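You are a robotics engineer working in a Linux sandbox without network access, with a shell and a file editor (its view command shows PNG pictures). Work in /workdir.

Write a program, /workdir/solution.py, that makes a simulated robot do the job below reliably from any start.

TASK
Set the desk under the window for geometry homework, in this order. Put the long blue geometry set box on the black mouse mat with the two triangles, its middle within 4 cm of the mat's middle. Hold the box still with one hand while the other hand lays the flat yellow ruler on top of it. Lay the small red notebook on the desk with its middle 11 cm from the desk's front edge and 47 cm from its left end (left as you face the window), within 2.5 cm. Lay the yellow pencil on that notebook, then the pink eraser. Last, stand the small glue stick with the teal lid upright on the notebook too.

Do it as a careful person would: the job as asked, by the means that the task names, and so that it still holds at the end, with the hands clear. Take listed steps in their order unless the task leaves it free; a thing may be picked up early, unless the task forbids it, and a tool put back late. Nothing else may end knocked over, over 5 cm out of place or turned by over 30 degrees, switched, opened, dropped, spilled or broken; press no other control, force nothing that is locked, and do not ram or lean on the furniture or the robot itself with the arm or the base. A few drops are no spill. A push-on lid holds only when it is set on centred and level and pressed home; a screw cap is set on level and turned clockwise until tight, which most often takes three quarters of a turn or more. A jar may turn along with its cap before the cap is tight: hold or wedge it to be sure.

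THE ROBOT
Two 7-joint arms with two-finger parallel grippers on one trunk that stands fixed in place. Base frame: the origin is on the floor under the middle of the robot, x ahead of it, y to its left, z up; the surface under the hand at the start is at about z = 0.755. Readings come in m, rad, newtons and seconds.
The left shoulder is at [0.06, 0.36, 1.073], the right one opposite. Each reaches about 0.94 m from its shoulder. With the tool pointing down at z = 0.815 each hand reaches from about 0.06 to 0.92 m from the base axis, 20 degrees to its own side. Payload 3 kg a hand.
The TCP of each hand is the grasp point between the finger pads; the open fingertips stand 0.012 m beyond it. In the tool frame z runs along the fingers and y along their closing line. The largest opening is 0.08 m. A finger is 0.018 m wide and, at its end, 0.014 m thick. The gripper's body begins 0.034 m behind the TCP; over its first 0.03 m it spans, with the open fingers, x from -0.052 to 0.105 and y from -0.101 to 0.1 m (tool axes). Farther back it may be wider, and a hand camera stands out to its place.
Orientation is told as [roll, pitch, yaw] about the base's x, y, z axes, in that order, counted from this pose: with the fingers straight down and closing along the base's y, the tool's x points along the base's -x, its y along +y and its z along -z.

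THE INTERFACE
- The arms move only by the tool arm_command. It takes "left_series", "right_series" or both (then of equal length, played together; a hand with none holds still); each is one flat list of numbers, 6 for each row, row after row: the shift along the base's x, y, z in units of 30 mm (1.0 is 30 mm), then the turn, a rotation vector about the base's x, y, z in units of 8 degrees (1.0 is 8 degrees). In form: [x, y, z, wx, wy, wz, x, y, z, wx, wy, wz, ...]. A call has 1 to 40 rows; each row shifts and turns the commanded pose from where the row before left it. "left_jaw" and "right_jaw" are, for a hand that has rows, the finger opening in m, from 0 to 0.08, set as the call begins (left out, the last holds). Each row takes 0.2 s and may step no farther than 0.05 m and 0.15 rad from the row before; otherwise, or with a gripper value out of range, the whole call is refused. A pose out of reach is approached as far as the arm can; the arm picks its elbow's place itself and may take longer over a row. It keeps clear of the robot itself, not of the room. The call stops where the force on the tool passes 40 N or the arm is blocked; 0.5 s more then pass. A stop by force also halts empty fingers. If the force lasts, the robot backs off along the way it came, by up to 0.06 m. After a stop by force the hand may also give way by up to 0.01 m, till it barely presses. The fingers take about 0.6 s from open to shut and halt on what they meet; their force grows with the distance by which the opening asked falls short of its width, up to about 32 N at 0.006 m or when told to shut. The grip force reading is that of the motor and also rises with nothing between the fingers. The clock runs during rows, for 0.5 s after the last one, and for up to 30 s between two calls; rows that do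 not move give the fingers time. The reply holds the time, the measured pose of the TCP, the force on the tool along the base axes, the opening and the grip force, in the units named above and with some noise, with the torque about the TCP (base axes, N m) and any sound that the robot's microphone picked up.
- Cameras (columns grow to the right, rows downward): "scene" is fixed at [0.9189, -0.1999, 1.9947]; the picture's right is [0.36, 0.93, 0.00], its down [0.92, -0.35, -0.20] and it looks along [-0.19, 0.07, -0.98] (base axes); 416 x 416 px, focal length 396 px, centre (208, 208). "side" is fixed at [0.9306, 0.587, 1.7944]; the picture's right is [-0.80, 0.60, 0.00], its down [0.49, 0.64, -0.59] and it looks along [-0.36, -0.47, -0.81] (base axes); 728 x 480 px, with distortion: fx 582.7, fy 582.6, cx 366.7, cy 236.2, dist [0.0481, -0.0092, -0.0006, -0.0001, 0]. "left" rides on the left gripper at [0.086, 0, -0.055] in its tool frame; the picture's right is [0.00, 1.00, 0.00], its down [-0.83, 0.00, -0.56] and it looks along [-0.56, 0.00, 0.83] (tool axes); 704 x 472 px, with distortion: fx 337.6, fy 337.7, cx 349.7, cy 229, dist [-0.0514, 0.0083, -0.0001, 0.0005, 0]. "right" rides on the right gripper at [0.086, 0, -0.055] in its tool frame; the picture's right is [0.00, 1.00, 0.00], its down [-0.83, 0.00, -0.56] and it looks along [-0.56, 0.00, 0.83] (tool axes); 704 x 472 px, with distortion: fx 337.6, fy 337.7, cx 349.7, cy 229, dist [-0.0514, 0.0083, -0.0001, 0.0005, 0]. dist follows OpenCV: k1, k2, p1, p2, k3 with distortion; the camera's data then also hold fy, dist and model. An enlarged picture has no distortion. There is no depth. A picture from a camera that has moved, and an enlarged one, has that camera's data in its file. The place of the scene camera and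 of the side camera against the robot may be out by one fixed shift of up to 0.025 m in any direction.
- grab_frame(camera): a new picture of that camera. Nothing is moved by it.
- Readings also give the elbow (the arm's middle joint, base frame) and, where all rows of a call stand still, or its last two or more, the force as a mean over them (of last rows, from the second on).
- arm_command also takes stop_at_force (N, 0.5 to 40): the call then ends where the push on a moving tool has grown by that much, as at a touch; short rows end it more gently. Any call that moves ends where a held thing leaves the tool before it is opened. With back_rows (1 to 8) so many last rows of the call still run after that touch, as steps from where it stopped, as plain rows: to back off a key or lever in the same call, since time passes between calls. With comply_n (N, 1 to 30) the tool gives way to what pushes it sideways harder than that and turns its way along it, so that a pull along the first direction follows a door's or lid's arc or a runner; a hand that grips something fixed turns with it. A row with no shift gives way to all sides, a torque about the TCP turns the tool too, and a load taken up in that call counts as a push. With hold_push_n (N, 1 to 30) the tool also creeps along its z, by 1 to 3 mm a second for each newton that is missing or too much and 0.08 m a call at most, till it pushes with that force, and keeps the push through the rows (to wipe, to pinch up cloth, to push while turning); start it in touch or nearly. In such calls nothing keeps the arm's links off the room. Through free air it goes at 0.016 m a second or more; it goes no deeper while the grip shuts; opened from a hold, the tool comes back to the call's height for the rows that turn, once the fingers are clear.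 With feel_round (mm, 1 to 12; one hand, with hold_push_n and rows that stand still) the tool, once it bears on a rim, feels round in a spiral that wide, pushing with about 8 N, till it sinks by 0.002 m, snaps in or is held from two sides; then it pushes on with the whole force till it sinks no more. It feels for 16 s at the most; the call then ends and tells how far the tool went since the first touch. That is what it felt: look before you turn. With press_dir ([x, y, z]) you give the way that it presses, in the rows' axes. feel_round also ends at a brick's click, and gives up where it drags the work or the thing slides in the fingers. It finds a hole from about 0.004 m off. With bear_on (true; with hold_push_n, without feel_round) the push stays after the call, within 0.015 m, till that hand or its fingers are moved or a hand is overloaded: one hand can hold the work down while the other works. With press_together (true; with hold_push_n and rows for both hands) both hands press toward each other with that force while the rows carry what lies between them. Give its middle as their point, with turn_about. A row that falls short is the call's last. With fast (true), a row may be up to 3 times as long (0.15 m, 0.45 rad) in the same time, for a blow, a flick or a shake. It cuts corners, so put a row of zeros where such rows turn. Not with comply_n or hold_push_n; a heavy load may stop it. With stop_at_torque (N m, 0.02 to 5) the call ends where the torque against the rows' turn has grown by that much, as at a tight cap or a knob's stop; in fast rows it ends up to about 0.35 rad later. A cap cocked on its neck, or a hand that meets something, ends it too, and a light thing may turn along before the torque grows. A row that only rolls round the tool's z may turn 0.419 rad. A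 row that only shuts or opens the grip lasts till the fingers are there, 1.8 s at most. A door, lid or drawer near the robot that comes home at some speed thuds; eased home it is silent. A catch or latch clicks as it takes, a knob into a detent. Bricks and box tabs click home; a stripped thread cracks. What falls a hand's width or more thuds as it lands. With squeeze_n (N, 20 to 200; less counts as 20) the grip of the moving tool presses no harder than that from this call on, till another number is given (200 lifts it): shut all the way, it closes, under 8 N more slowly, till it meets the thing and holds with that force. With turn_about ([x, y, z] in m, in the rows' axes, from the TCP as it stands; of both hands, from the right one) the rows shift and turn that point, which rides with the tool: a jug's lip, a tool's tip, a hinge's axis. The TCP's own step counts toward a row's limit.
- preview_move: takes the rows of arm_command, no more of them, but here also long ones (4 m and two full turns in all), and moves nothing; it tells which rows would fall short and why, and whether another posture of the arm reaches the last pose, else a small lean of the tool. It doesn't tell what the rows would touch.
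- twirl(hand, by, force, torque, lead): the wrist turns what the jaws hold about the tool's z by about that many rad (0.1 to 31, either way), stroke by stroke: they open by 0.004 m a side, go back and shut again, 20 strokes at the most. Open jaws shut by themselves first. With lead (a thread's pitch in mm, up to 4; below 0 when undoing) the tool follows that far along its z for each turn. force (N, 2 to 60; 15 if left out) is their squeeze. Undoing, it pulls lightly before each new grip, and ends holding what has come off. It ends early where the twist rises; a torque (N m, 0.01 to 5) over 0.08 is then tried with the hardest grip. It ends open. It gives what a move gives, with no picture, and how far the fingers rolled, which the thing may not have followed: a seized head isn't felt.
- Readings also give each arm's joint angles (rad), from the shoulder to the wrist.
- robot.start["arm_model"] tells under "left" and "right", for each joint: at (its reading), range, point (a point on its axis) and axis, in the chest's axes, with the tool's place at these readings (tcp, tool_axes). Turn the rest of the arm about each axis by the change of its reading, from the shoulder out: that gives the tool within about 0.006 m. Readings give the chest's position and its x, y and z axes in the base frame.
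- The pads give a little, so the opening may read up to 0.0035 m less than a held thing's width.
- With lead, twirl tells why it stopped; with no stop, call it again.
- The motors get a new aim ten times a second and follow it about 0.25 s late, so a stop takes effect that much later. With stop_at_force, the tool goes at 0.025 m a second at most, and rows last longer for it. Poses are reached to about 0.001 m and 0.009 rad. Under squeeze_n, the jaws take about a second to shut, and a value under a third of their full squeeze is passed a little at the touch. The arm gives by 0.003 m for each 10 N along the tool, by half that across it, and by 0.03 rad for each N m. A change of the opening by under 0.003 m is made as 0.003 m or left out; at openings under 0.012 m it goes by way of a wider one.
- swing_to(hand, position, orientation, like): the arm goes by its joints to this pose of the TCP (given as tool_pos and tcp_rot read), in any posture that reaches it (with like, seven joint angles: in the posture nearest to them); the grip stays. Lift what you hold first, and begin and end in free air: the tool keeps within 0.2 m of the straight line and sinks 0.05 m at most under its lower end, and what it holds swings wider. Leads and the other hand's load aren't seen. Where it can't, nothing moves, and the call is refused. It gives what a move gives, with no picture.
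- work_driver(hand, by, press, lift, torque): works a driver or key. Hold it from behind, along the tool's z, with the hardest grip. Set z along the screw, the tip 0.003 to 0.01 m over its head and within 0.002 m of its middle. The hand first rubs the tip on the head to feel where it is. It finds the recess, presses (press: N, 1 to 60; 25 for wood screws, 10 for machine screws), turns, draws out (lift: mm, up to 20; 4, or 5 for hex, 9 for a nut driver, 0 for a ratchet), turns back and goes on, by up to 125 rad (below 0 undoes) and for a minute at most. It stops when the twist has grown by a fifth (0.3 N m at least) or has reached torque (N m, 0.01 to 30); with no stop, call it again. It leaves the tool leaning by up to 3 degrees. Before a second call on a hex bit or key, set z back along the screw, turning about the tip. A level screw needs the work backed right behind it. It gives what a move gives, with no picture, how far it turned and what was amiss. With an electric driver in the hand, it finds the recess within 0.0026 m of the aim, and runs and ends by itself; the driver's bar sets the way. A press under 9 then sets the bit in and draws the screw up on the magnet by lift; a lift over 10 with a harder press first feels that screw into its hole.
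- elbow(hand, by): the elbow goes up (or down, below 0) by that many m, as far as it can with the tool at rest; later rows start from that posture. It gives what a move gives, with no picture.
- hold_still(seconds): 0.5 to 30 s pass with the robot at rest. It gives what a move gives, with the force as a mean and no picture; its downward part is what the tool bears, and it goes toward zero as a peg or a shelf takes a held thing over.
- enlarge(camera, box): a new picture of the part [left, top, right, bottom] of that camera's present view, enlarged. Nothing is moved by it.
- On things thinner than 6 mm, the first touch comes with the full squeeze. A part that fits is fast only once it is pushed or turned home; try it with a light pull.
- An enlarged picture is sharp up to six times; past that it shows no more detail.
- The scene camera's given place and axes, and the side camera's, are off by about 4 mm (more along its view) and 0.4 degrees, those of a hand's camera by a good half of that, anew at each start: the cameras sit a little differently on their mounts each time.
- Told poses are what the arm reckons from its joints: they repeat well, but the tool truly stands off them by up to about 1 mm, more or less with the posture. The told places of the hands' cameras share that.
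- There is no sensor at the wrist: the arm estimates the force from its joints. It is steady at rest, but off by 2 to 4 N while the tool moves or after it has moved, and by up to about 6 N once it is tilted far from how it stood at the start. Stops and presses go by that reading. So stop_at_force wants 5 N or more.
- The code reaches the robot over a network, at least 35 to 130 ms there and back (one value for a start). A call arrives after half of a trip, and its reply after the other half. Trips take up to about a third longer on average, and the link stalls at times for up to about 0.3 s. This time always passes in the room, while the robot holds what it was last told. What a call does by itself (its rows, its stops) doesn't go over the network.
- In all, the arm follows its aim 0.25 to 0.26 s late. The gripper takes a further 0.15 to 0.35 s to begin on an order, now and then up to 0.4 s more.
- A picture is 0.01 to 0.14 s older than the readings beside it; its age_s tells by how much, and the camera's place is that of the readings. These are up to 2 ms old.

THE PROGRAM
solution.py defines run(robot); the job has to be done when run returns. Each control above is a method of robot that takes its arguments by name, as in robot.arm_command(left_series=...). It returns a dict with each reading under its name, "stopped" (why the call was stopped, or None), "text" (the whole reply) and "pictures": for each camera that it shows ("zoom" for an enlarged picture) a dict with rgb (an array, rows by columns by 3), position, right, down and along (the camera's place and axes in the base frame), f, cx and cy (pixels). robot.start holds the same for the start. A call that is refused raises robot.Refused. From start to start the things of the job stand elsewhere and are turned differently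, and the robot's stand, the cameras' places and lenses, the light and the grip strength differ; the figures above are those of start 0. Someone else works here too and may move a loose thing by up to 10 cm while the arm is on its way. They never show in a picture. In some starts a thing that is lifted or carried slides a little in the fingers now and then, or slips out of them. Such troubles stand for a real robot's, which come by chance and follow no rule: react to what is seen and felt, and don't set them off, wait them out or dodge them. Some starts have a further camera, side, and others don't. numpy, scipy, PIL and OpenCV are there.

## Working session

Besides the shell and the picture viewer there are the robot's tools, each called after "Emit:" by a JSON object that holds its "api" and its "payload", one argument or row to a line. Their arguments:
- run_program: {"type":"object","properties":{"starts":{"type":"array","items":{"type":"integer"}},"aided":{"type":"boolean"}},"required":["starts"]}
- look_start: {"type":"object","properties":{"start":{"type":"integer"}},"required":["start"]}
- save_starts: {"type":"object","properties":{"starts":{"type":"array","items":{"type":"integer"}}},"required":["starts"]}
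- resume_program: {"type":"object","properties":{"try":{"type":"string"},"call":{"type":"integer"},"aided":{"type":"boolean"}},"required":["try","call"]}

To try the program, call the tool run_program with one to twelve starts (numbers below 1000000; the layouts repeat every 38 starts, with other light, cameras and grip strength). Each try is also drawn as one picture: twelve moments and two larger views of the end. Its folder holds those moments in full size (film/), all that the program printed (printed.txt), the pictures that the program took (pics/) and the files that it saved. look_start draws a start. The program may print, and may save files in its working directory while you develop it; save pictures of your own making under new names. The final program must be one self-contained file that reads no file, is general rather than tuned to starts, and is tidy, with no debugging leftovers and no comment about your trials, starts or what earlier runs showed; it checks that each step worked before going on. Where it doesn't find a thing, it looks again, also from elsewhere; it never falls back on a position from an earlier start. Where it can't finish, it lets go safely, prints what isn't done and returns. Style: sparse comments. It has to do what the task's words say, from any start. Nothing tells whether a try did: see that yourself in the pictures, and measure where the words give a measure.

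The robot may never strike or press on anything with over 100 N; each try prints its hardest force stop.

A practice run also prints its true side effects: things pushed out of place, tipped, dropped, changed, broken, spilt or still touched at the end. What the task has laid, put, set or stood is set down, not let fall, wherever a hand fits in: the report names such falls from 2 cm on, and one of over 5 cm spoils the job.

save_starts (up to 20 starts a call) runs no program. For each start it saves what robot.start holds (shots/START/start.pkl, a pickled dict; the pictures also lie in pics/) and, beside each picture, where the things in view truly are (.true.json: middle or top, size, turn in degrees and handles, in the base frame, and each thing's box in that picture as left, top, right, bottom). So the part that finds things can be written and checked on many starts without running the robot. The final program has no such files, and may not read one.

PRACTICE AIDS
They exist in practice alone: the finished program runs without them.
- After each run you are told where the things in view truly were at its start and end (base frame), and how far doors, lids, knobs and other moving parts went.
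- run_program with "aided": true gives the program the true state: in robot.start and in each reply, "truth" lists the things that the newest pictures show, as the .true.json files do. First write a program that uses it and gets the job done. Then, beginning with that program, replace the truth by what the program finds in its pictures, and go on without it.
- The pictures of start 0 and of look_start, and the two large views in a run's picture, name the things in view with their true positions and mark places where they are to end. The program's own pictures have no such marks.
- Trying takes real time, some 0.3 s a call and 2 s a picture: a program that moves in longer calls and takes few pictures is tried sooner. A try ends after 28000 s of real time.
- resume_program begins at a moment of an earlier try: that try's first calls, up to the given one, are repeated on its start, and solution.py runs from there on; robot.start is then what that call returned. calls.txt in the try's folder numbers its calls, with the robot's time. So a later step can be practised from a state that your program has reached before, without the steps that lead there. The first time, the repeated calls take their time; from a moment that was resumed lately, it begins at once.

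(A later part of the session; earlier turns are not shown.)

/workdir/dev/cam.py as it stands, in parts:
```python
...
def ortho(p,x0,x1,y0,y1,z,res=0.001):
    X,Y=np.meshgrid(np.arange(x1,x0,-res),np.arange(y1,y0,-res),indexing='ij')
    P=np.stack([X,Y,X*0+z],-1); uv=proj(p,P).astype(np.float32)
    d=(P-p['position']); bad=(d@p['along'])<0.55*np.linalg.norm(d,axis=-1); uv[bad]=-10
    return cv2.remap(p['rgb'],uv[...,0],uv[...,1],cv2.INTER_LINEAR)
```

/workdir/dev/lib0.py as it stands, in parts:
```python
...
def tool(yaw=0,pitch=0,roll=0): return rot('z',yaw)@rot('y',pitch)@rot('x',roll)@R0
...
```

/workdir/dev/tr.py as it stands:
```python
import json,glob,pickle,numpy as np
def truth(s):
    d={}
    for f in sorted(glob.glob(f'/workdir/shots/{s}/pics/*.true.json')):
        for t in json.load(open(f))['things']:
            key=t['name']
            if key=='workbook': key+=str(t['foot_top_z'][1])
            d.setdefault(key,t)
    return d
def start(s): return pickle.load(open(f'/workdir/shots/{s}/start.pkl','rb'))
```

View /workdir/dev/m.png

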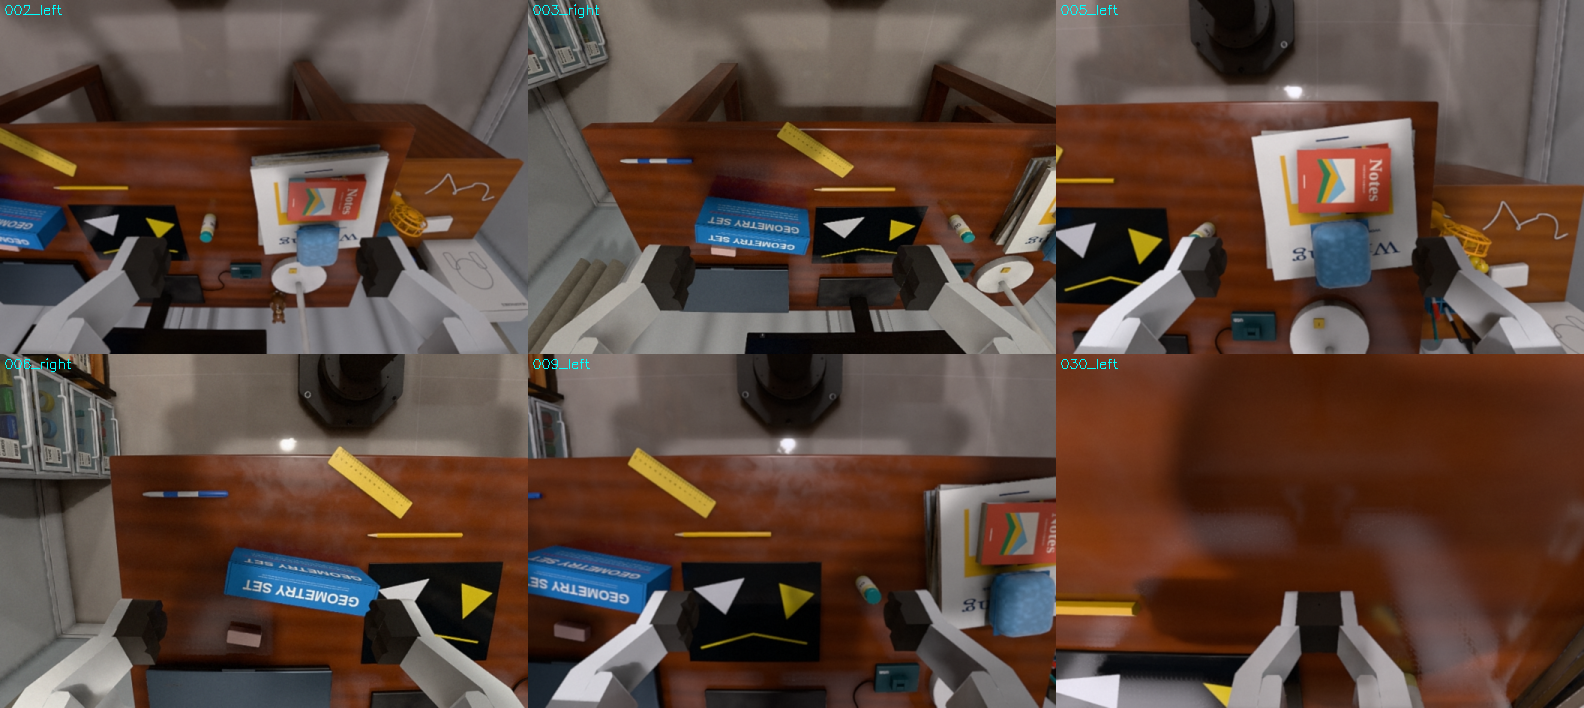

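View /workdir/runs/003_start0/film.png

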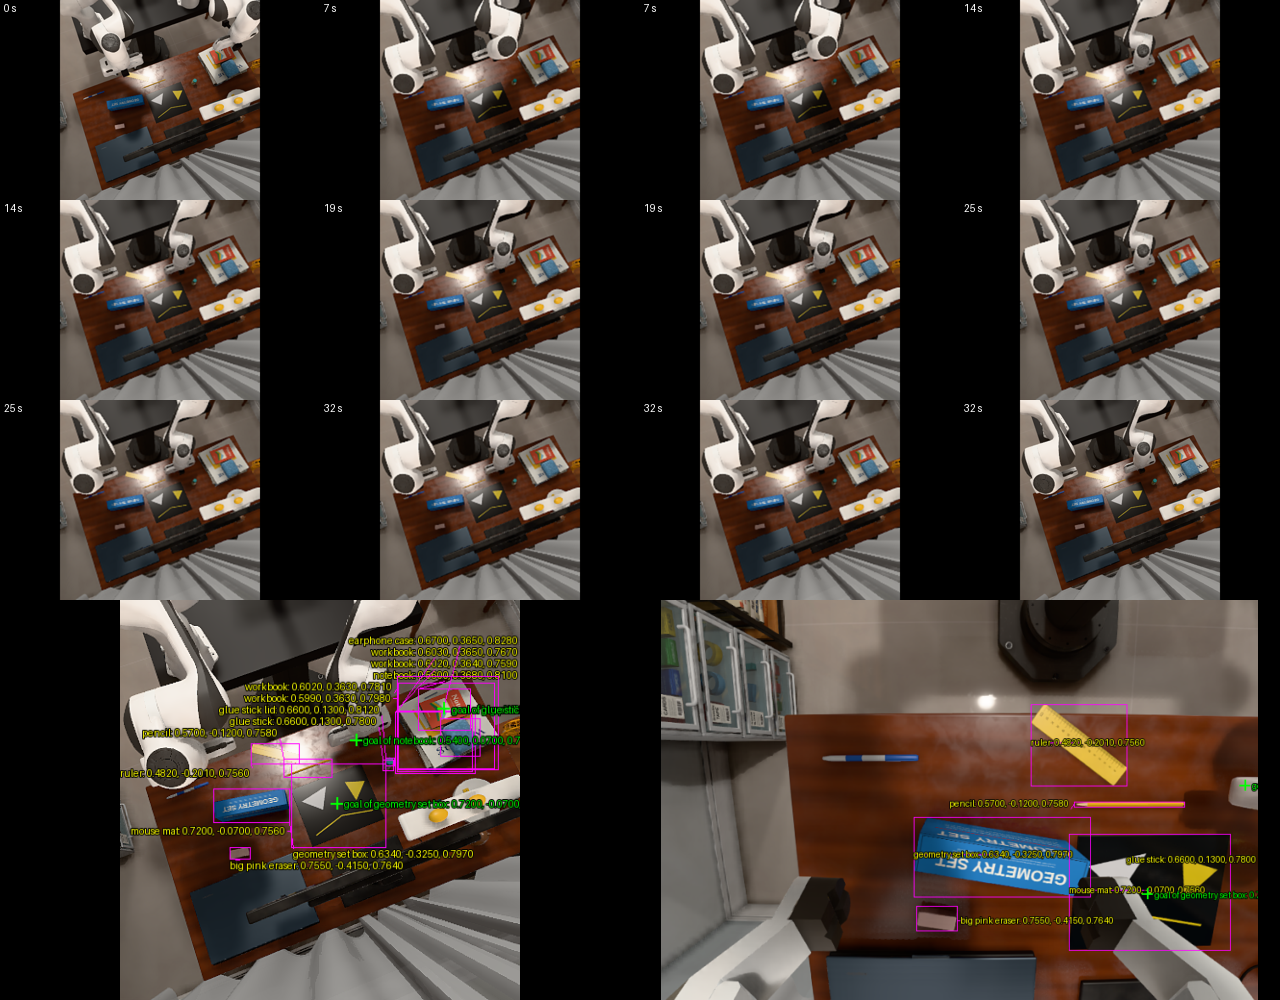

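```bash
cd /workdir/dev; cat > kin.py <<'E'
import numpy as np
from scipy.spatial.transform import Rotation as Rot
from scipy.optimize import least_squares
class Arm:
    def __init__(s,m,chest=(0,0,1.073)):
        s.at=np.array(m['at']); s.rng=np.array(m['range']); s.pt=np.array(m['point'])+chest
        s.ax=np.array(m['axis']); s.ax/=np.linalg.norm(s.ax,axis=1)[:,None]
        s.tcp=np.array(m['tcp'])+chest; s.R=np.array(m['tool_axes']).T
    def fk(s,q):
        R=np.eye(3); t=np.zeros(3); P=[];A=[]
        for i in range(7):
            P.append(R@s.pt[i]+t); A.append(R@s.ax[i])
            a=s.ax[i]; d=q[i]-s.at[i]; K=np.array([[0,-a[2],a[1]],[a[2],0,-a[0]],[-a[1],a[0],0]])
            Q=np.eye(3)+np.sin(d)*K+(1-np.cos(d))*K@K
            t=t+R@(s.pt[i]-Q@s.pt[i]); R=R@Q
        return R@s.tcp+t,R@s.R,np.array(P),np.array(A)
    def ik(s,p,R,q,it=60,margin=.03):
        q=np.array(q,float); lo,hi=s.rng[:,0]+margin,s.rng[:,1]-margin
        for _ in range(it):
            x,Q,P,A=s.fk(q); e=np.r_[p-x,.3*Rot.from_matrix(R@Q.T).as_rotvec()]
            if np.linalg.norm(e)<2e-4: break
            J=np.vstack([np.cross(A,x-P).T,.3*A.T])
            for _ in range(3):
                dq=J.T@np.linalg.solve(J@J.T+4e-4*np.eye(6),e)
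                bad=((q<=lo)&(dq<0))|((q>=hi)&(dq>0))
                if not bad.any(): break
                J[:,bad]=0
            q=np.clip(q+dq*min(1,.25/np.abs(dq).max()),lo,hi)
        return q,np.linalg.norm(e)
E
python3 -c "
from tr import *; from cam import *; from kin import *; from lib0 import *
P=pickle.load(open('../runs/003_start0/pics.pkl','rb'))
for k in (2,3,4):
    im=ortho(P[k],.35,.9,-.7,.7,.755,.001).astype(float); g=im[...,0]/(im.sum(-1)+1)
    out=[]
    for y in np.arange(-.6,.55,.1):
        c=int((.7-y)/.001); col=g[430:520,c-5:c+5].mean(1)
        if col.min()>0.1: out.append((round(float(y),1),round(.9-(430+np.argmin(np.diff(col))+.5)*.001,4)))
    print(out)
    for x in (.44,.47,.5,.52):
        r=int((.9-x)/.001); row=g[r-3:r+3].mean(0)
        if k==2: print('left end',x,.7-(120+np.argmax(np.diff(row[120:165]))+.5)*.001)
        if k==3: print('right end',x,.7-(1300+np.argmin(np.diff(row[1300:1370]))+.5)*.001)
st=start(0); A={h:Arm(st['arm_model'][h]) for h in ('left','right')}
print(A['left'].fk([0.422, 0.585, 0.108, 2.142, -0.147, 0.422, 0.642])[:2])
print(A['right'].fk([0.058, 0.054, -0.094, 1.88, -0.01, 1.644, -0.037])[:2], tool(0,25))
a=A['right']
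for z in (.767,.83,.9,1.0,1.1):
  for pitch in (25,0,-10,-20,-30):
    q=a.at
    for r in np.arange(.55,1.0,.005):
        q,e=a.ik(np.array([.06+r,-.36,z]),tool(0,pitch),q)
        if e>.001 or q[3]<.467+.15: break
    print(z,pitch,round(r,3),end=' | ')
  print()
"
```

```text
[(-0.1, np.float64(0.4385)), (-0.0, np.float64(0.4385)), (0.1, np.float64(0.4375)), (0.2, np.float64(0.4365)), (0.3, np.float64(0.4365)), (0.4, np.float64(0.4375)), (0.5, np.float64(0.4375))]
left end 0.44 0.5765
left end 0.47 0.5585
left end 0.5 0.5365
left end 0.52 0.5395
[(-0.6, np.float64(0.4345)), (-0.5, np.float64(0.4365)), (-0.4, np.float64(0.4345)), (-0.3, np.float64(0.4345)), (-0.2, np.float64(0.4355)), (-0.1, np.float64(0.4355)), (-0.0, np.float64(0.4365))]
right end 0.44 -0.6405000000000001
right end 0.47 -0.6405000000000001
right end 0.5 -0.6405000000000001
right end 0.52 -0.6405000000000001
[(-0.4, np.float64(0.4385)), (-0.3, np.float64(0.4385)), (-0.2, np.float64(0.4385)), (-0.1, np.float64(0.4375)), (-0.0, np.float64(0.4375)), (0.1, np.float64(0.4375)), (0.2, np.float64(0.4375)), (0.3, np.float64(0.4375)), (0.4, np.float64(0.4385))]
(array([0.54023044, 0.06976562, 0.76703254]), array([[-9.99989802e-01,  4.57647934e-03, -3.19559519e-04],
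       [ 4.57622756e-03,  9.99989570e-01,  7.53026668e-04],
       [ 3.23082386e-04,  7.51636601e-04, -9.99999675e-01]]))
(array([ 0.53958981, -0.37918452,  1.10013053]), array([[-9.06305747e-01, -1.13860568e-03, -4.22621125e-01],
       [-1.53325323e-03,  9.99998653e-01,  5.93903779e-04],
       [ 4.22619880e-01,  1.18623454e-03, -9.06306263e-01]])) [[-0.90630779  0.         -0.42261826]
 [ 0.          1.          0.        ]
 [ 0.42261826  0.         -0.90630779]]
0.767 25 0.71 | 0.767 0 0.8 | 0.767 -10 0.835 | 0.767 -20 0.86 | 0.767 -30 0.88 | 
0.83 25 0.71 | 0.83 0 0.805 | 0.83 -10 0.84 | 0.83 -20 0.87 | 0.83 -30 0.89 | 
0.9 25 0.71 | 0.9 0 0.805 | 0.9 -10 0.845 | 0.9 -20 0.875 | 0.9 -30 0.9 | 
1.0 25 0.695 | 1.0 0 0.795 | 1.0 -10 0.835 | 1.0 -20 0.87 | 1.0 -30 0.895 | 
1.1 25 0.665 | 1.1 0 0.77 | 1.1 -10 0.81 | 1.1 -20 0.85 | 1.1 -30 0.88 | 
```

```bash
cd /workdir/dev; cat > lib0.py <<'E'
import numpy as np, cv2, pickle
from scipy.spatial.transform import Rotation as Rot
R0=np.diag([-1.,1,-1])
def rot(axis,deg): return Rot.from_rotvec(np.radians(deg)*np.array({'x':(1,0,0),'y':(0,1,0),'z':(0,0,1)}[axis],float)).as_matrix()
def tool(yaw=0,pitch=0,roll=0): return rot('z',yaw)@rot('y',pitch)@rot('x',roll)@R0
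V=lambda *a: np.array(a,float)
class Bot:
    def __init__(s,robot):
        s.r=robot; s.last=robot.start; s.cmd={h:s.pose(h) for h in ('left','right')}; s.truth=robot.start.get('truth')
    def pose(s,h):
        return np.array(s.last[h+'_tool_pos']),Rot.from_euler('xyz',s.last[h+'_tcp_rot']).as_matrix()@R0
    def rows(s,h,way,step=.04,turn=.14):
        p,R=s.cmd[h]; out=[]
        for q,S in way:
            S=R if S is None else S
            q=np.array(q,float); w=Rot.from_matrix(S@R.T).as_rotvec()
            n=max(1,int(np.ceil(max(np.linalg.norm(q-p)/step,np.linalg.norm(w)/turn))))
            out+=[np.r_[(q-p)/n/.03,w/n/np.radians(8)]]*n
            p,R=q,S
        s.cmd[h]=(p,R)
        return out
    def go(s,step=.04,turn=.14,pad=0,**kw):
        rows={h:s.rows(h,kw.pop(h),step,turn) for h in ('left','right') if h in kw}
        n=max(len(r) for r in rows.values())+pad
        for r in rows.values(): r+=[np.zeros(6)]*(n-len(r))
        for i in range(0,n,40):
            s.last=s.r.arm_command(**{h+'_series':[float(v) for v in np.ravel(r[i:i+40])] for h,r in rows.items()},**kw)
            if s.last['stopped']: print('  STOPPED',s.last['stopped'][:110]); break
        for h in rows:
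            p,R=s.pose(h); e=np.linalg.norm(p-s.cmd[h][0]); a=Rot.from_matrix(R@s.cmd[h][1].T).magnitude()
            if s.last['stopped']: s.cmd[h]=(p,R if a>.012 else s.cmd[h][1])
            elif e>.004 or a>.03: print('  OFF',h,round(e,4),round(a,3),s.last['text'].split('\n')[-1][:200])
        return s.last
    def by(s,h,d,**kw): return s.go(**{h:[(s.cmd[h][0]+d,None)]},**kw)
    def jaw(s,h,w,n=4,**kw):
        s.last=s.r.arm_command(**{h+'_series':[0.]*6*n,h+'_jaw':w},**kw); return s.last
    def say(s,h,tag=''):
        l=s.last; print(tag,h,l[h+'_tool_pos'],np.round(np.degrees(l[h+'_tcp_rot']),1),'F',l[h+'_wrist_force'],'w',l[h+'_width'],l[h+'_finger_force'],'q',np.round(l[h+'_joint angles'],1),'t',l['clock'])
    def pic(s,c):
        r=s.r.grab_frame(camera=c); s.truth=r.get('truth'); return r['pictures'][c]
    def see(s,c,*names):
        s.pic(c)
        for n in names:
            t=thing(s.truth,n); print('   >',n,t and (t['centre'],t['yaw'],t['tilt'],t['foot_top_z']))
        return thing(s.truth,names[0])
def thing(truth,name):
    for t in truth:
        if t['name']==name: return t
E
cat lib0.py - > ../solution.py <<'E'
def run(robot):
    b=Bot(robot)
    d=np.array(thing(robot.start['truth'],'window desk')['top'])
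    n=np.array(thing(robot.start['truth'],'notebook')['centre'])
    b.go(left=[((n[0],n[1]+.03,.9),tool())],right=[((n[0],d[1]-.1,1.0),tool())],left_jaw=.03)
    b.go(left=[((n[0],n[1]+.03,.84),tool())])
    b.by('left',V(0,0,-.03),step=.004,stop_at_force=6); b.say('left')
    b.by('left',V(0,0,-.002),pad=2); b.say('left')
    b.by('left',V(0,-.05,0),step=.008,pad=2); b.say('left'); b.see('side','notebook','workbook')
    b.by('left',V(0,-.05,0),step=.008,pad=2); b.say('left'); b.see('side','notebook','workbook')
    b.by('left',V(0,0,.1)); t=b.see('left','notebook','workbook','earphone case')
    b.go(left=[((n[0]-.1,n[1]+.15,1.05),tool())])
    n=np.array(t['centre']); th=45; w=.06
    R=tool(0,0,90-th); a=R[:,2]; low=-R[:,1]
    e=V(n[0],n[1]-.0695,.803)
    dep=.022
    p=e+a*(dep-.012)-low*(w/2)+V(0,0,-.004)
    b.go(right=[(p+V(0,-.05,.1),R),(p+V(0,-.04,0),R)],right_jaw=w); b.say('right')
    b.go(right=[(p,R)],step=.005,stop_at_force=8); b.say('right'); b.see('right','notebook')
    piv=V(n[0],n[1]+.0695,.803)
    way=[]
    for ang in np.arange(0,th+1,3):
        e2=piv+rot('x',-ang)@(e-piv)
        way.append((e2+a*(dep-.012)-low*(w/2),R))
    b.go(right=way[:8],step=.006); b.say('right'); b.see('right','notebook')
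    b.go(right=way[8:],step=.006); b.say('right'); b.see('right','notebook')
    w2=.013
    b.go(right=[(b.cmd['right'][0]+low*(w-w2)/2,R)],step=.008,right_jaw=0,pad=4); b.say('right'); b.see('right','notebook')
    b.by('right',V(0,0,.03),step=.01); b.say('right'); b.see('side','notebook')
E
```

```text
(no output)
```

Emit:
{"api": "run_program", "payload": {
  "starts": [3],
  "aided": true
}}

```text
start 3: the program ran to its end; ended at 30 s after 22 calls; force stops 0; side effects: book tipped; book is still touched; picture: runs/004_start3/film.png
truly, at the start (base frame, m): geometry set box middle [0.768, -0.343, 0.797], turned -84.0 degrees; mouse mat middle [0.77, -0.02, 0.756], turned -90.0 degrees; ruler middle [0.526, 0.048, 0.756], turned 89.0 degrees; notebook middle [0.61, 0.418, 0.81], turned 1.0 degrees; window desk top [0.79, 0.0, 0.755], turned -90.0 degrees; pencil middle [0.556, -0.136, 0.758], turned -60.0 degrees; big pink eraser middle [0.617, -0.375, 0.764], turned 21.0 degrees; glue stick middle [0.71, 0.18, 0.78], turned -90.0 degrees; glue stick lid middle [0.71, 0.18, 0.812], turned -90.0 degrees; earphone case middle [0.72, 0.415, 0.828], turned -85.0 degrees; workbook middle [0.649, 0.413, 0.798], turned -83.0 degrees; workbook middle [0.647, 0.417, 0.789], turned -84.0 degrees; workbook middle [0.652, 0.412, 0.781], turned -90.0 degrees; workbook middle [0.65, 0.416, 0.774], turned -86.0 degrees; workbook middle [0.653, 0.415, 0.767], turned -86.0 degrees; workbook middle [0.652, 0.413, 0.759], turned -83.0 degrees
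truly, at the end (base frame, m): geometry set box middle [0.768, -0.343, 0.797], turned -84.0 degrees; mouse mat middle [0.77, -0.02, 0.756], turned -90.0 degrees; ruler middle [0.526, 0.048, 0.756], turned 89.0 degrees; notebook middle [0.61, 0.349, 0.881], turned 0.0 degrees; window desk top [0.79, 0.0, 0.755], turned -90.0 degrees; pencil middle [0.556, -0.136, 0.758], turned -60.0 degrees; big pink eraser middle [0.617, -0.375, 0.764], turned 21.0 degrees; glue stick middle [0.71, 0.18, 0.78], turned -90.0 degrees; workbook middle [0.649, 0.412, 0.798], turned -83.0 degrees; workbook middle [0.647, 0.417, 0.789], turned -84.0 degrees; earphone case middle [0.72, 0.414, 0.828], turned -85.0 degrees; workbook middle [0.652, 0.412, 0.781], turned -90.0 degrees; workbook middle [0.65, 0.416, 0.774], turned -86.0 degrees; glue stick lid middle [0.71, 0.18, 0.812], turned -90.0 degrees; workbook middle [0.653, 0.415, 0.767], turned -86.0 degrees; workbook middle [0.652, 0.413, 0.759], turned -83.0 degrees
truly, parts that move: hand fan rotor turns from 0 (shut) to 360 (open) degrees: -0 at the start, -0 to -0 on the way, -0 at the end
  STOPPED stopped in row 5 (left hand): the force on the tool changed by as much as was asked; the commanded pose now li
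 left [0.6106, 0.4487, 0.8288] [ 0.1  0.  -0.1] F [-0.5, -0.2, 3.9] w 0.0298 0.1 q [-0.1  0.4 -0.1  2.2  0.   0.5 -0.2] t 4.4
 left [0.6108, 0.4486, 0.8287] [ 0.  -0.1 -0.1] F [-1.6, -0.8, 7.7] w 0.0298 0.0 q [-0.1  0.4 -0.1  2.2  0.   0.5 -0.2] t 5.6
 left [0.6111, 0.3989, 0.8283] [ 0.  -0.1 -0.1] F [-0.8, 1.4, 5.7] w 0.0295 0.0 q [-0.   0.4 -0.   2.2  0.   0.5 -0.1] t 8.1
   > notebook ([0.61, 0.369, 0.809], 1.0, 0, [0.803, 0.816])
   > workbook ([0.649, 0.412, 0.798], -83.0, 0, [0.793, 0.803])
 left [0.6108, 0.3494, 0.8284] [ 0.  -0.1  0. ] F [0.6, 1.6, 6.5] w 0.0295 0.1 q [ 0.   0.4 -0.   2.2  0.   0.5  0. ] t 10.6
   > notebook ([0.61, 0.319, 0.809], 1.0, 0, [0.803, 0.816])
   > workbook ([0.649, 0.412, 0.798], -83.0, 0, [0.793, 0.803])
   > notebook ([0.61, 0.319, 0.81], 1.0, 0, [0.803, 0.816])
   > workbook ([0.649, 0.412, 0.798], -83.0, 0, [0.793, 0.803])
   > earphone case ([0.72, 0.414, 0.828], -85.0, 0, [0.803, 0.853])
 right [0.61, 0.2378, 0.8126] [45.1  0.   0.2] F [-3.9, 0.4, 2.8] w 0.06 0.1 q [0.4 1.1 0.6 1.3 0.5 0.3 0.1] t 16.9
 right [0.6097, 0.2771, 0.813] [45.   0.   0.1] F [-4.1, -3.1, 2.3] w 0.06 0.0 q [0.5 1.2 0.5 1.2 0.4 0.4 0.2] t 19.2
   > notebook ([0.61, 0.319, 0.81], 1.0, 0, [0.803, 0.816])
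 right [0.6101, 0.2869, 0.866] [45.1  0.   0.1] F [-2.1, -0.9, -0.2] w 0.06 0.0 q [0.5 1.1 0.5 1.2 0.4 0.4 0.3] t 23.0
   > notebook ([0.61, 0.328, 0.832], 0.0, 19, [0.803, 0.861])
 right [0.6098, 0.3179, 0.9142] [45.   0.   0.1] F [-4.0, -1.8, 1.1] w 0.06 0.1 q [0.6 1.1 0.4 1.  0.4 0.5 0.4] t 26.8
   > notebook ([0.61, 0.349, 0.854], 0.0, 42, [0.803, 0.906])
 right [0.6105, 0.3018, 0.9006] [45.9  0.   0. ] F [-3.7, 1.5, 4.7] w 0.0132 33.7 q [0.5 1.1 0.5 1.1 0.4 0.5 0.3] t 28.8
   > notebook ([0.611, 0.35, 0.855], 0.0, 43, [0.803, 0.908])
 right [0.61, 0.3014, 0.9281] [44.9  0.   0.1] F [-3.9, -0.5, -1.0] w 0.0132 33.9 q [0.5 1.  0.5 1.1 0.4 0.5 0.4] t 30.2
   > notebook ([0.61, 0.349, 0.881], 0.0, 44, [0.828, 0.935])
```

```bash
cd /workdir/dev; cat >> ../solution.py <<'E'
    g=V(d[0]-.2,d[1]+.12,.755)
    p0=b.cmd['right'][0]
    p1=p0+V(g[0]-n[0],g[1]-n[1],0)
    b.go(right=[(p1,R),(p1-V(0,0,.06),R)],step=.02); b.say('right'); b.see('side','notebook')
    b.by('right',V(0,0,-.02),step=.003,stop_at_force=5); b.say('right'); b.see('side','notebook')
    b.jaw('right',.08,5); b.say('right'); b.see('side','notebook')
    piv=g+V(0,.0695,0)
    tip=b.cmd['right'][0]+a*.012+low*.04
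    e=tip-a*.018
    ang0=np.degrees(np.arctan2(e[2]-piv[2],piv[1]-e[1])); print(ang0,np.linalg.norm(e-piv))
    way=[]
    for f in np.linspace(0,1,9)[1:]:
        ang=ang0+(10.5-ang0)*f; R=tool(0,0,45-8*f); a=R[:,2]; low=-R[:,1]
        e2=piv+rot('x',-ang)@V(0,-.139,0)
        way.append((e2+a*(.018-.012)-low*.04,R))
    b.go(right=way,step=.008,stop_at_force=8); b.say('right'); b.see('right','notebook')
    print('tip z',b.cmd['right'][0]+a*.012+low*.054,'body',b.cmd['right'][0]-a*.034+low*.101)
    for i in range(4):
        b.by('right',V(0,-.007,0),step=.003); b.say('right'); b.see('side','notebook')
    b.by('right',V(0,-.02,.15)); b.see('right','notebook')
E

```

```text
(no output)
```

Emit:
{"api": "run_program", "payload": {
  "starts": [3],
  "aided": true
}}

```text
start 3: the program ran to its end; ended at 49 s after 40 calls; force stops 0; side effects: none; picture: runs/005_start3/film.png
truly, at the start (base frame, m): geometry set box middle [0.768, -0.343, 0.797], turned -84.0 degrees; mouse mat middle [0.77, -0.02, 0.756], turned -90.0 degrees; ruler middle [0.526, 0.048, 0.756], turned 89.0 degrees; notebook middle [0.61, 0.418, 0.81], turned 1.0 degrees; window desk top [0.79, 0.0, 0.755], turned -90.0 degrees; pencil middle [0.556, -0.136, 0.758], turned -60.0 degrees; big pink eraser middle [0.617, -0.375, 0.764], turned 21.0 degrees; glue stick middle [0.71, 0.18, 0.78], turned -90.0 degrees; glue stick lid middle [0.71, 0.18, 0.812], turned -90.0 degrees; earphone case middle [0.72, 0.415, 0.828], turned -85.0 degrees; workbook middle [0.649, 0.413, 0.798], turned -83.0 degrees; workbook middle [0.647, 0.417, 0.789], turned -84.0 degrees; workbook middle [0.652, 0.412, 0.781], turned -90.0 degrees; workbook middle [0.65, 0.416,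 0.774], turned -86.0 degrees; workbook middle [0.653, 0.415, 0.767], turned -86.0 degrees; workbook middle [0.652, 0.413, 0.759], turned -83.0 degrees
truly, at the end (base frame, m): geometry set box middle [0.768, -0.343, 0.797], turned -84.0 degrees; mouse mat middle [0.77, -0.02, 0.756], turned -90.0 degrees; ruler middle [0.526, 0.048, 0.756], turned 89.0 degrees; notebook middle [0.592, 0.136, 0.763], turned 0.0 degrees; window desk top [0.79, 0.0, 0.755], turned -90.0 degrees; pencil middle [0.556, -0.136, 0.758], turned -60.0 degrees; big pink eraser middle [0.617, -0.375, 0.764], turned 21.0 degrees; glue stick middle [0.71, 0.18, 0.78], turned -90.0 degrees; glue stick lid middle [0.71, 0.18, 0.812], turned -90.0 degrees; workbook middle [0.649, 0.412, 0.798], turned -83.0 degrees; workbook middle [0.647, 0.417, 0.789], turned -84.0 degrees; workbook middle [0.652, 0.412, 0.781], turned -90.0 degrees; earphone case middle [0.72, 0.414, 0.828], turned -85.0 degrees; workbook middle [0.65, 0.416, 0.774], turned -86.0 degrees; workbook middle [0.653, 0.415, 0.767], turned -86.0 degrees; workbook middle [0.652, 0.413, 0.759], turned -83.0 degrees
truly, parts that move: hand fan rotor turns from 0 (shut) to 360 (open) degrees: -0 at the start, -0 to -0 on the way, -0 at the end
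, 0.7, -2.9] w 0.06 0.1 q [0.5 1.1 0.5 1.2 0.4 0.4 0.3] t 24.2
   > notebook ([0.611, 0.327, 0.832], 1.0, 19, [0.803, 0.862])
 right [0.6099, 0.3186, 0.9144] [44.8  0.1  0. ] F [-4.4, -1.0, 0.2] w 0.06 0.4 q [0.6 1.1 0.4 1.  0.4 0.5 0.4] t 28.1
   > notebook ([0.611, 0.35, 0.854], 0.0, 42, [0.803, 0.906])
 right [0.6098, 0.3022, 0.8993] [45.4 -0.1 -0.1] F [-6.2, 0.0, 4.8] w 0.0132 33.9 q [0.5 1.1 0.5 1.1 0.4 0.5 0.4] t 30.1
   > notebook ([0.611, 0.352, 0.854], 0.0, 42, [0.803, 0.906])
 right [0.6101, 0.3014, 0.9275] [44.7  0.  -0.1] F [-4.7, -1.3, -1.8] w 0.0132 33.6 q [0.6 1.  0.5 1.1 0.4 0.5 0.4] t 31.5
   > notebook ([0.611, 0.349, 0.88], 0.0, 45, [0.827, 0.934])
 right [0.5902, 0.1024, 0.868] [44.8  0.  -0.2] F [-2.3, -1.4, -1.0] w 0.0132 34.3 q [ 0.   0.8  0.7  1.9  0.7  0.3 -0.1] t 35.0
   > notebook ([0.591, 0.15, 0.821], 0.0, 45, [0.768, 0.874])
  STOPPED stopped in row 6 (right hand): the force on the tool changed by as much as was asked; the commanded pose now l
 right [0.59, 0.1028, 0.8549] [44.9  0.  -0.1] F [-3.8, -0.7, 0.7] w 0.0132 33.9 q [ 0.   0.8  0.7  1.9  0.7  0.3 -0.1] t 36.9
   > notebook ([0.591, 0.151, 0.808], 0.0, 44, [0.755, 0.862])
 right [0.5901, 0.1028, 0.8547] [44.9  0.   0. ] F [-3.6, -1.0, 0.9] w 0.0799 0.0 q [ 0.   0.8  0.7  1.9  0.7  0.3 -0.1] t 39.3
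   > notebook ([0.591, 0.14, 0.796], 0.0, 30, [0.755, 0.836])
32.46664223354745 0.14131365377591765
 right [0.5909, 0.0884, 0.8004] [37.3 -0.2  0.1] F [-3.5, -0.2, 1.7] w 0.0799 0.1 q [ 0.1  0.9  0.6  1.8  0.6  0.3 -0.1] t 42.2
   > notebook ([0.592, 0.136, 0.763], 0.0, 2, [0.755, 0.771])
tip z [0.59       0.05247934 0.75752989] body [ 0.59       -0.01274002  0.76598182]
 right [0.5899, 0.0815, 0.7995] [37.3 -0.2  0.1] F [-2.8, -0.6, 0.8] w 0.0799 0.0 q [ 0.1  0.9  0.6  1.8  0.6  0.3 -0.1] t 43.4
   > notebook ([0.592, 0.136, 0.763], 0.0, 2, [0.755, 0.771])
 right [0.5899, 0.0744, 0.7993] [37.3 -0.2  0.1] F [-2.9, 0.4, 0.6] w 0.0799 0.1 q [ 0.1  0.8  0.6  1.9  0.6  0.3 -0.1] t 44.6
   > notebook ([0.592, 0.136, 0.763], 0.0, 2, [0.755, 0.771])
 right [0.5903, 0.0671, 0.7993] [37.2 -0.3  0.1] F [-1.2, -0.6, 0.9] w 0.0799 0.2 q [ 0.1  0.8  0.6  1.9  0.6  0.3 -0.1] t 45.9
   > notebook ([0.592, 0.136, 0.763], 0.0, 2, [0.755, 0.771])
 right [0.5903, 0.0609, 0.7998] [37.3 -0.2  0.1] F [-1.7, 0.5, 1.2] w 0.0799 0.0 q [ 0.1  0.8  0.6  1.9  0.6  0.3 -0.1] t 47.1
   > notebook ([0.592, 0.136, 0.763], 0.0, 2, [0.755, 0.771])
   > notebook ([0.592, 0.136, 0.763], 0.0, 2, [0.755, 0.771])
```

```bash
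cd /workdir/dev; cat > a_motion.py <<'E'
"""Sets the desk for geometry homework with two arms and their hand cameras.

A pose is [x, y, z, roll, pitch, yaw], in metres and degrees, in the base frame.
"""
from dataclasses import dataclass, replace
from itertools import product

import cv2
import numpy as np
from scipy.spatial.transform import Rotation

DESK_Z = 0.755
TIP = 0.0125
YAW_RANGE = {"left": (-200, 70), "right": (-70, 200)}
SIZES = {
    "box": (0.22, 0.05, 0.085),
    "mat": (0.25, 0.2, 0.003),
    "ruler": (0.16, 0.034, 0.003),
    "notebook": (0.139, 0.097, 0.013),
    "pencil": (0.172, 0.008, 0.007),
    "eraser": (0.06, 0.026, 0.018),
    "glue": (0.026, 0.026, 0.062),
    "pile": (0.25, 0.25, 0.048),
    "case": (0.1, 0.085, 0.05),
}


class Stuck(Exception):
    """A step can't be finished."""


def heading(yaw):
    return np.array([np.cos(np.radians(yaw)), np.sin(np.radians(yaw))])


def wrap(angle, period=360):
    return (angle + period / 2) % period - period / 2


def pose_at(xy, z, yaw=0, pitch=0, roll=0):
    return np.array([xy[0], xy[1], z, roll, pitch, yaw], float)


def moved(pose, x=0, y=0, z=0):
    return pose + [x, y, z, 0, 0, 0]


def at_height(pose, z):
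    return moved(pose, z=z - pose[2])


def tool_axes(pose):
    return Rotation.from_euler("xyz", pose[3:], degrees=True).as_matrix() * [-1, 1, -1]


@dataclass
class Thing:
    """A cuboid with its middle at xy, its foot at z and its length along yaw."""
    name: str
    xy: np.ndarray
    yaw: float
    z: float
    size: tuple

    @property
    def top(self):
        return self.z + self.size[2]

    def point(self, along=0, across=0):
        return self.xy + along * heading(self.yaw) + across * heading(self.yaw + 90)

    def local(self, xy):
        return (xy - self.xy) @ np.array([heading(self.yaw), heading(self.yaw + 90)]).T

    def corners(self):
        return np.array([[*self.point(a * self.size[0] / 2, b * self.size[1] / 2), z]
                         for z in (self.z, self.top) for a, b in ((1, 1), (-1, 1), (-1, -1), (1, -1))])

    def distance(self, points):
        """Signed distance of points from the surface."""
        local = np.c_[self.local(points[:, :2]), points[:, 2] - (self.z + self.top) / 2]
        out = np.abs(local) - np.array(self.size) / 2
        return np.linalg.norm(np.maximum(out, 0), axis=1) + np.minimum(out.max(axis=1), 0)


def grid(*spans, step=0.008):
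    axes = [np.linspace(a, b, int(np.ceil(abs(b - a) / step)) + 1) for a, b in spans]
    return np.stack(np.meshgrid(*axes), -1).reshape(-1, len(spans))


HAND_BODY = np.vstack([grid((-0.04, 0.04), (-0.102, 0.102), (-0.034, -0.034)),
                       grid((-0.052, 0.105), (-0.035, 0.035), (-0.034, -0.034))])


def clearance(pose, opening, things):
    """The least gap between the hand and these things."""
    finger = np.vstack([grid((-0.009, 0.009), (0, 0.014), (-0.012, 0.012), step=0.005),
                        grid((-0.011, 0.011), (0.005, 0.035), (-0.03, -0.03))]) + [0, opening / 2, 0]
    points = np.vstack([HAND_BODY, finger, finger * [1, -1, 1]]) @ tool_axes(pose).T + pose[:3]
    return min([thing.distance(points).min() for thing in things], default=1.0)


class Arms:
    """Moves the hands through poses and keeps track of the commanded ones."""

    def __init__(self, robot):
        self.robot = robot
        self.reply = robot.start
        self.aim = {hand: np.zeros(6) for hand in YAW_RANGE}
        self.aim = {hand: self.pose(hand) for hand in YAW_RANGE}

    def pose(self, hand):
        angles = np.degrees(self.reply[hand + "_tcp_rot"])
        aim = self.aim[hand][3:]
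        return np.r_[self.reply[hand + "_tool_pos"], aim + wrap(angles - aim)]

    def width(self, hand):
        return self.reply[hand + "_width"]

    def force(self, hand):
        return np.array(self.reply[hand + "_wrist_force"])

    def rows(self, hand, way, step, turn):
        poses = [self.aim[hand]]
        for goal in way:
            change = goal - poses[-1]
            count = np.ceil(max(np.linalg.norm(change[:3]) / step, np.abs(change[3:]).sum() / turn, 1))
            poses.extend(np.linspace(poses[-1], goal, int(count) + 1)[1:])
        poses = np.array(poses)
        turns = Rotation.from_euler("xyz", poses[:, 3:], degrees=True)
        return np.c_[np.diff(poses[:, :3], axis=0) / 0.03, (turns[1:] * turns[:-1].inv()).as_rotvec(degrees=True) / 8]

    def reaches(self, hand, *way):
        rows = self.rows(hand, way, 0.3, 45)
        text = self.robot.preview_move(**{hand + "_series": rows.ravel().tolist()})["text"]
        return "fall short" not in text

    def move_both(self, ways, step=0.04, turn=8, rest=0, **options):
        """True if the hands got to the ends of their ways."""
        rows = {hand: self.rows(hand, way, step, turn) for hand, way in ways.items()}
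        count = max(map(len, rows.values())) + rest
        for first in range(0, count, 40):
            series = {hand + "_series": np.pad(r, ((0, count - len(r)), (0, 0)))[first:first + 40].ravel().tolist()
                      for hand, r in rows.items()}
            self.reply = self.robot.arm_command(**series, **options)
            if self.reply["stopped"]:
                break
        arrived = not self.reply["stopped"]
        for hand, way in ways.items():
            self.aim[hand] = way[-1].copy()
            error = self.pose(hand) - way[-1]
            off = np.linalg.norm(error[:3]) > 0.006 or np.abs(error[3:]).max() > 3
            if self.reply["stopped"] or off:
                self.aim[hand] += error * (np.abs(error) > [0.0015, 0.0015, 0, 0.7, 0.7, 0.7])
                arrived = False
                print('   ~',hand,np.round(error,3),str(self.reply["stopped"])[:70], '' if self.reply["stopped"] else self.reply['text'].split('\n')[-1][:200]) #DBG
        return arrived

    def move(self, hand, *way, jaw=None, **options):
        if jaw is not None:
            options[hand + "_jaw"] = float(np.clip(jaw, 0, 0.08))
        return self.move_both({hand: way}, **options)

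    def shift(self, hand, x=0, y=0, z=0, **options):
        return self.move(hand, moved(self.aim[hand], x, y, z), **options)

    def jaws(self, hand, opening, **options):
        self.shift(hand, jaw=opening, rest=5, **options)
        return self.width(hand)

    def touch_down(self, hand, lowest, force=6):
        """Sinks till something bears; True if that was before the lowest height."""
        return not self.move(hand, at_height(self.aim[hand], lowest), step=0.003, stop_at_force=force)
E
cat > t1.py <<'E'
import pickle
NAMES={'box':'geometry set box','mat':'mouse mat','ruler':'ruler','notebook':'notebook','pencil':'pencil','eraser':'big pink eraser','glue':'glue stick','case':'earphone case','pile':'workbook'}
class Job:
    def __init__(s,robot):
        s.r=robot; s.a=Arms(robot); s.T={}; s.data=[]; s.note(robot.start['truth'])
        s.d=np.array([t for t in robot.start['truth'] if t['name']=='window desk'][0]['top'][:2])
    def note(s,truth):
        for n,m in NAMES.items():
            c=[t for t in truth if t['name']==m]
            if c:
                t=max(c,key=lambda t:t['centre'][2])
                new=Thing(n,np.array(t['centre'][:2]),t['yaw']+(90 if n=='notebook' else 0),DESK_Z if n=='pile' else t['foot_top_z'][0],SIZES[n])
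                if n in s.T and (np.linalg.norm(new.xy-s.T[n].xy)>.004 or t['tilt']>3): print('   moved',n,s.T[n].xy,'->',t['centre'],t['yaw'],t['tilt'],'t',s.a.reply['clock'])
                s.T[n]=new
    def see(s,c,tag):
        r=s.r.grab_frame(camera=c); s.note(r['truth']); p=dict(r['pictures'][c]); p['png']=cv2.imencode('.png',p.pop('rgb'))[1]
        s.data.append(dict(tag=tag,cam=c,pic=p,truth=r['truth'],w=s.a.width(c) if c in YAW_RANGE else 0,poses={h:s.a.pose(h) for h in YAW_RANGE}))
    def say(s,h,tag):
        l=s.a.reply; print(tag,h,np.round(s.a.pose(h),4).tolist(),'F',l[h+'_wrist_force'],'w',l[h+'_width'],'t',l['clock'])
    def travel(s,h,p,z=.93,**k):
        a=s.a.aim[h]; z=max(z,p[2])
        return s.a.move(h,at_height(a,max(a[2],z)),at_height(p,z),p,**k)
    def park(s,h):
        s.travel(h,pose_at((s.d[0]-.3,.42 if h=='left' else -.36),1.0))
    def plan(s,h,n,z,op,want,offs):
        t=s.T[n]; best=None
        for yaw in t.yaw+180*np.arange(-3,4) if n!='glue' else np.arange(-180,60,15):
            if not YAW_RANGE[h][0]<=yaw<=YAW_RANGE[h][1]: continue
            for k,o in enumerate(offs):
                p=pose_at(t.xy-o*heading(yaw),z,yaw)
                c=clearance(p,op,[x for x in s.T.values() if x.name not in(n,'mat')])
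                cost=-min(c,.012)*100+abs(yaw-want)/400+k*.05
                if best is None or cost<best[0]: best=(cost,p,o,c)
        return best[1:]
    def pick(s,h,n,z,op,want,offs=(0,),touch=False):
        for i in range(4):
            t=s.T[n]; p,o,c=s.plan(h,n,z,op,want,offs)
            look=pose_at(t.xy-(.035 if n=='box' else .015)*heading(p[5]),t.top+.13,p[5])
            s.travel(h,look,jaw=.08); s.see(h,'look_'+n)
            if np.linalg.norm(s.T[n].xy-t.xy)>.01: continue
            p,o,c=s.plan(h,n,z,op,want,offs)
            s.a.move(h,at_height(p,max(t.top+.04,.0)),jaw=op); s.see(h,'near_'+n)
            if np.linalg.norm(s.T[n].xy-t.xy)>.005: continue
            if touch:
                s.a.move(h,moved(p,z=.006),step=.01); s.a.touch_down(h,p[2]-.005); s.a.shift(h,z=.0005)
            else: s.a.move(h,p,step=.01)
            w=s.a.jaws(h,0); s.say(h,f'grip {n} clear {c:.3f} off {o}')
            if abs(w-t.size[1])<.005: return o
            s.a.jaws(h,op); s.a.shift(h,z=.05)
        raise Stuck(n)
    def put(s,h,n,p,z,op,mid=None):
        ok=s.travel(h,moved(p,z=.02),z,step=.03); s.say(h,f'over {ok}'); s.see(h,'held_'+n)
        if not ok: print(s.a.reply['text'].split('\n')[-1])
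        s.a.move(h,moved(p,z=.005),step=.01); s.a.touch_down(h,p[2]-.004); s.say(h,f'down {p[2]:.4f}')
        s.a.shift(h,z=.0005)
        s.a.jaws(h,op); s.a.shift(h,z=.05,step=.02)
    def do(s):
        a=s.a; d=s.d
        a.move_both({'left':[pose_at((.33,.3),1.12,0,15)],'right':[pose_at((.33,-.3),1.12,0,15)]}); s.see('left','s0'); s.see('right','s0')
        a.move_both({'left':[pose_at(d+(-.16,.42),1.1,0,15)],'right':[pose_at(d+(-.16,-.36),1.1,0,15)]}); s.see('left','s1'); s.see('right','s1')
        a.move('left',pose_at(d+(-.2,.05),1.1,0,15)); s.see('left','s2')
        m=s.T['mat']
        for ax,back,tilt in [(90,0,12),(90,.01,15),(100,.015,15),(110,.02,15),(120,.02,15)]:
            c=m.xy-(back,0); hp=pose_at(c+.093*heading(ax),.83,ax-180,-tilt)
            if a.reaches('left',moved(hp,z=.08,x=.01),moved(hp,x=.01)) and a.reaches('right',pose_at(c+(.01,0),.88,ax)): break
        print('axis',ax,back,tilt)
        a.move('left',pose_at(d+(-.25,.3),1.05,0,0))
        s.pick('right','box',.82,.08,90)
        s.put('right','box',pose_at(c,.823,ax),.86,.08)
        s.travel('right',pose_at(c+(-.14,-.03),1.03,0)); s.see('right','after_box')
        o=s.pick('right','ruler',DESK_Z+TIP,.054,90,(.025,.035,.015,.045,.005),True)
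        b=s.T['box']; ax=ax+wrap(b.yaw-ax,180)
        s.travel('right',pose_at(b.xy+(-.12,-.15),.9,ax),.85,step=.03)
        hp=pose_at(b.xy+.093*heading(ax),b.top-.012,ax-180,-tilt); up=-tool_axes(hp)[:,2]
        s.travel('left',moved(hp,*(up*.12))); s.see('left','hold_look')
        a.move('left',moved(hp,*(up*.04)),hp,step=.015); a.jaws('left',0); s.say('left','hold')
        s.see('left','hold')
        s.put('right','ruler',pose_at(b.xy-(.012+o)*heading(ax),b.top+TIP,ax),.89,.05)
        s.see('right','after_ruler0'); s.see('side','hold')
        s.travel('right',pose_at(c+(-.14,-.15),1.03,0)); s.see('right','after_ruler1')
        a.jaws('left',.08); a.move('left',moved(hp,*(up*.08)),step=.015)
        n=s.T['notebook']
        s.travel('left',pose_at(n.xy+(0,-.04),1.0,0,10)); s.see('left','look_notebook'); s.see('right','after_ruler2')
        n=s.T['notebook']
        s.travel('left',pose_at(n.xy+(0,.03),n.top+.04),jaw=.03); s.see('left','near_notebook')
        a.touch_down('left',n.top); a.shift('left',z=-.0015); a.shift('left',y=-.1,step=.01); a.shift('left',z=.03)
        a.move('left',pose_at(n.xy+(0,-.1),1.0,0,10),jaw=.08); s.see('left','over_notebook'); s.park('left')
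        n=s.T['notebook']
        def ramp(edge,dep,w,roll):
            R=tool_axes(pose_at((0,0),0,roll=roll)); p=edge+R[:,2]*(dep-.012)+R[:,1]*w/2
            return np.r_[p,roll,0,0]
        arc=lambda piv,ang: piv+.139*np.array([0,-np.cos(np.radians(ang)),np.sin(np.radians(ang))])
        piv=np.array([n.xy[0],n.xy[1]+.0695,n.z]); p=moved(ramp(arc(piv,0),.02,.065,45),z=-.004)
        s.travel('right',moved(p,y=-.04,z=.04),jaw=.065); s.see('right','scoop')
        a.move('right',moved(p,y=-.04),step=.015); a.move('right',p,step=.005,stop_at_force=8)
        way=[ramp(arc(piv,g),.02+.012*g/45,.065,45) for g in np.arange(0,46,3)]
        a.move('right',*way,step=.01); s.see('right','tilted')
        a.move('right',ramp(arc(piv,45),.032,.013,45),step=.008,jaw=0,rest=4); s.say('right','grip nb')
        a.shift('right',z=.02,step=.01); s.see('right','held_notebook')
        g=d+(-.2,.12); p=ramp(arc(np.array([g[0],g[1]+.0695-.005,DESK_Z]),45),.025,.013,45)
        a.move('right',at_height(p,a.aim['right'][2]),moved(p,z=.012),step=.02); a.touch_down('right',p[2]-.02); s.say('right','edge down')
        p=a.aim['right']; L=(p[2]-DESK_Z-.0046)/.7071; piv=np.array([p[0],p[1]+L*.7071-.0046,DESK_Z]); dep=.139-L+.012; print('depth',dep)
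        a.move('right',ramp(arc(piv,38),dep,.06,45),jaw=.06,step=.004,rest=2); s.see('right','open_notebook')
        for g,roll in((30,45),(22,45),(16,42),(11,38)):
            a.move('right',ramp(arc(piv,g),.02,.08,roll),jaw=.08,step=.005); s.see('right','lower_notebook')
        a.shift('right',y=-.025,step=.004); a.shift('right',z=.06,y=-.01,step=.02)
        s.travel('right',pose_at(d+(-.2,.1),.95,0,10)); s.see('right','after_notebook')
        n=s.T['notebook']; print('notebook error',n.xy-(d+(-.2,.12)))
        ny=wrap(n.yaw-90,180)+90; n=replace(n,yaw=ny)
        o=s.pick('right','pencil',DESK_Z+TIP,.03,90,(0,.015,-.015,.03,-.03),True)
        s.put('right','pencil',pose_at(n.point(-o,.027),n.top+TIP,ny),.87,.02)
        s.travel('right',pose_at(d+(-.2,.1),.95,0,10)); s.see('right','after_pencil')
        o=s.pick('right','eraser',DESK_Z+TIP+.003,.05,90)
        s.put('right','eraser',pose_at(n.point(-.03,-.012),n.top+TIP+.003,ny),.88,.036)
        s.travel('right',pose_at(d+(-.2,.1),.95,0,10)); s.see('right','after_eraser'); s.park('right')
        s.pick('left','glue',.791,.06,-90)
        s.put('left','glue',pose_at(n.point(.035,-.012),.791+.013,-90),.83,.04)
        s.travel('left',pose_at(d+(-.22,.1),1.0,0,10),jaw=.08); s.see('left','after_glue')
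def run(robot):
    j=Job(robot)
    try: j.do()
    except Stuck as e: print('STUCK',e)
    finally: pickle.dump(j.data,open('data.pkl','wb'))
E
cat a_motion.py t1.py > ../solution.py
```

```text
(no output)
```

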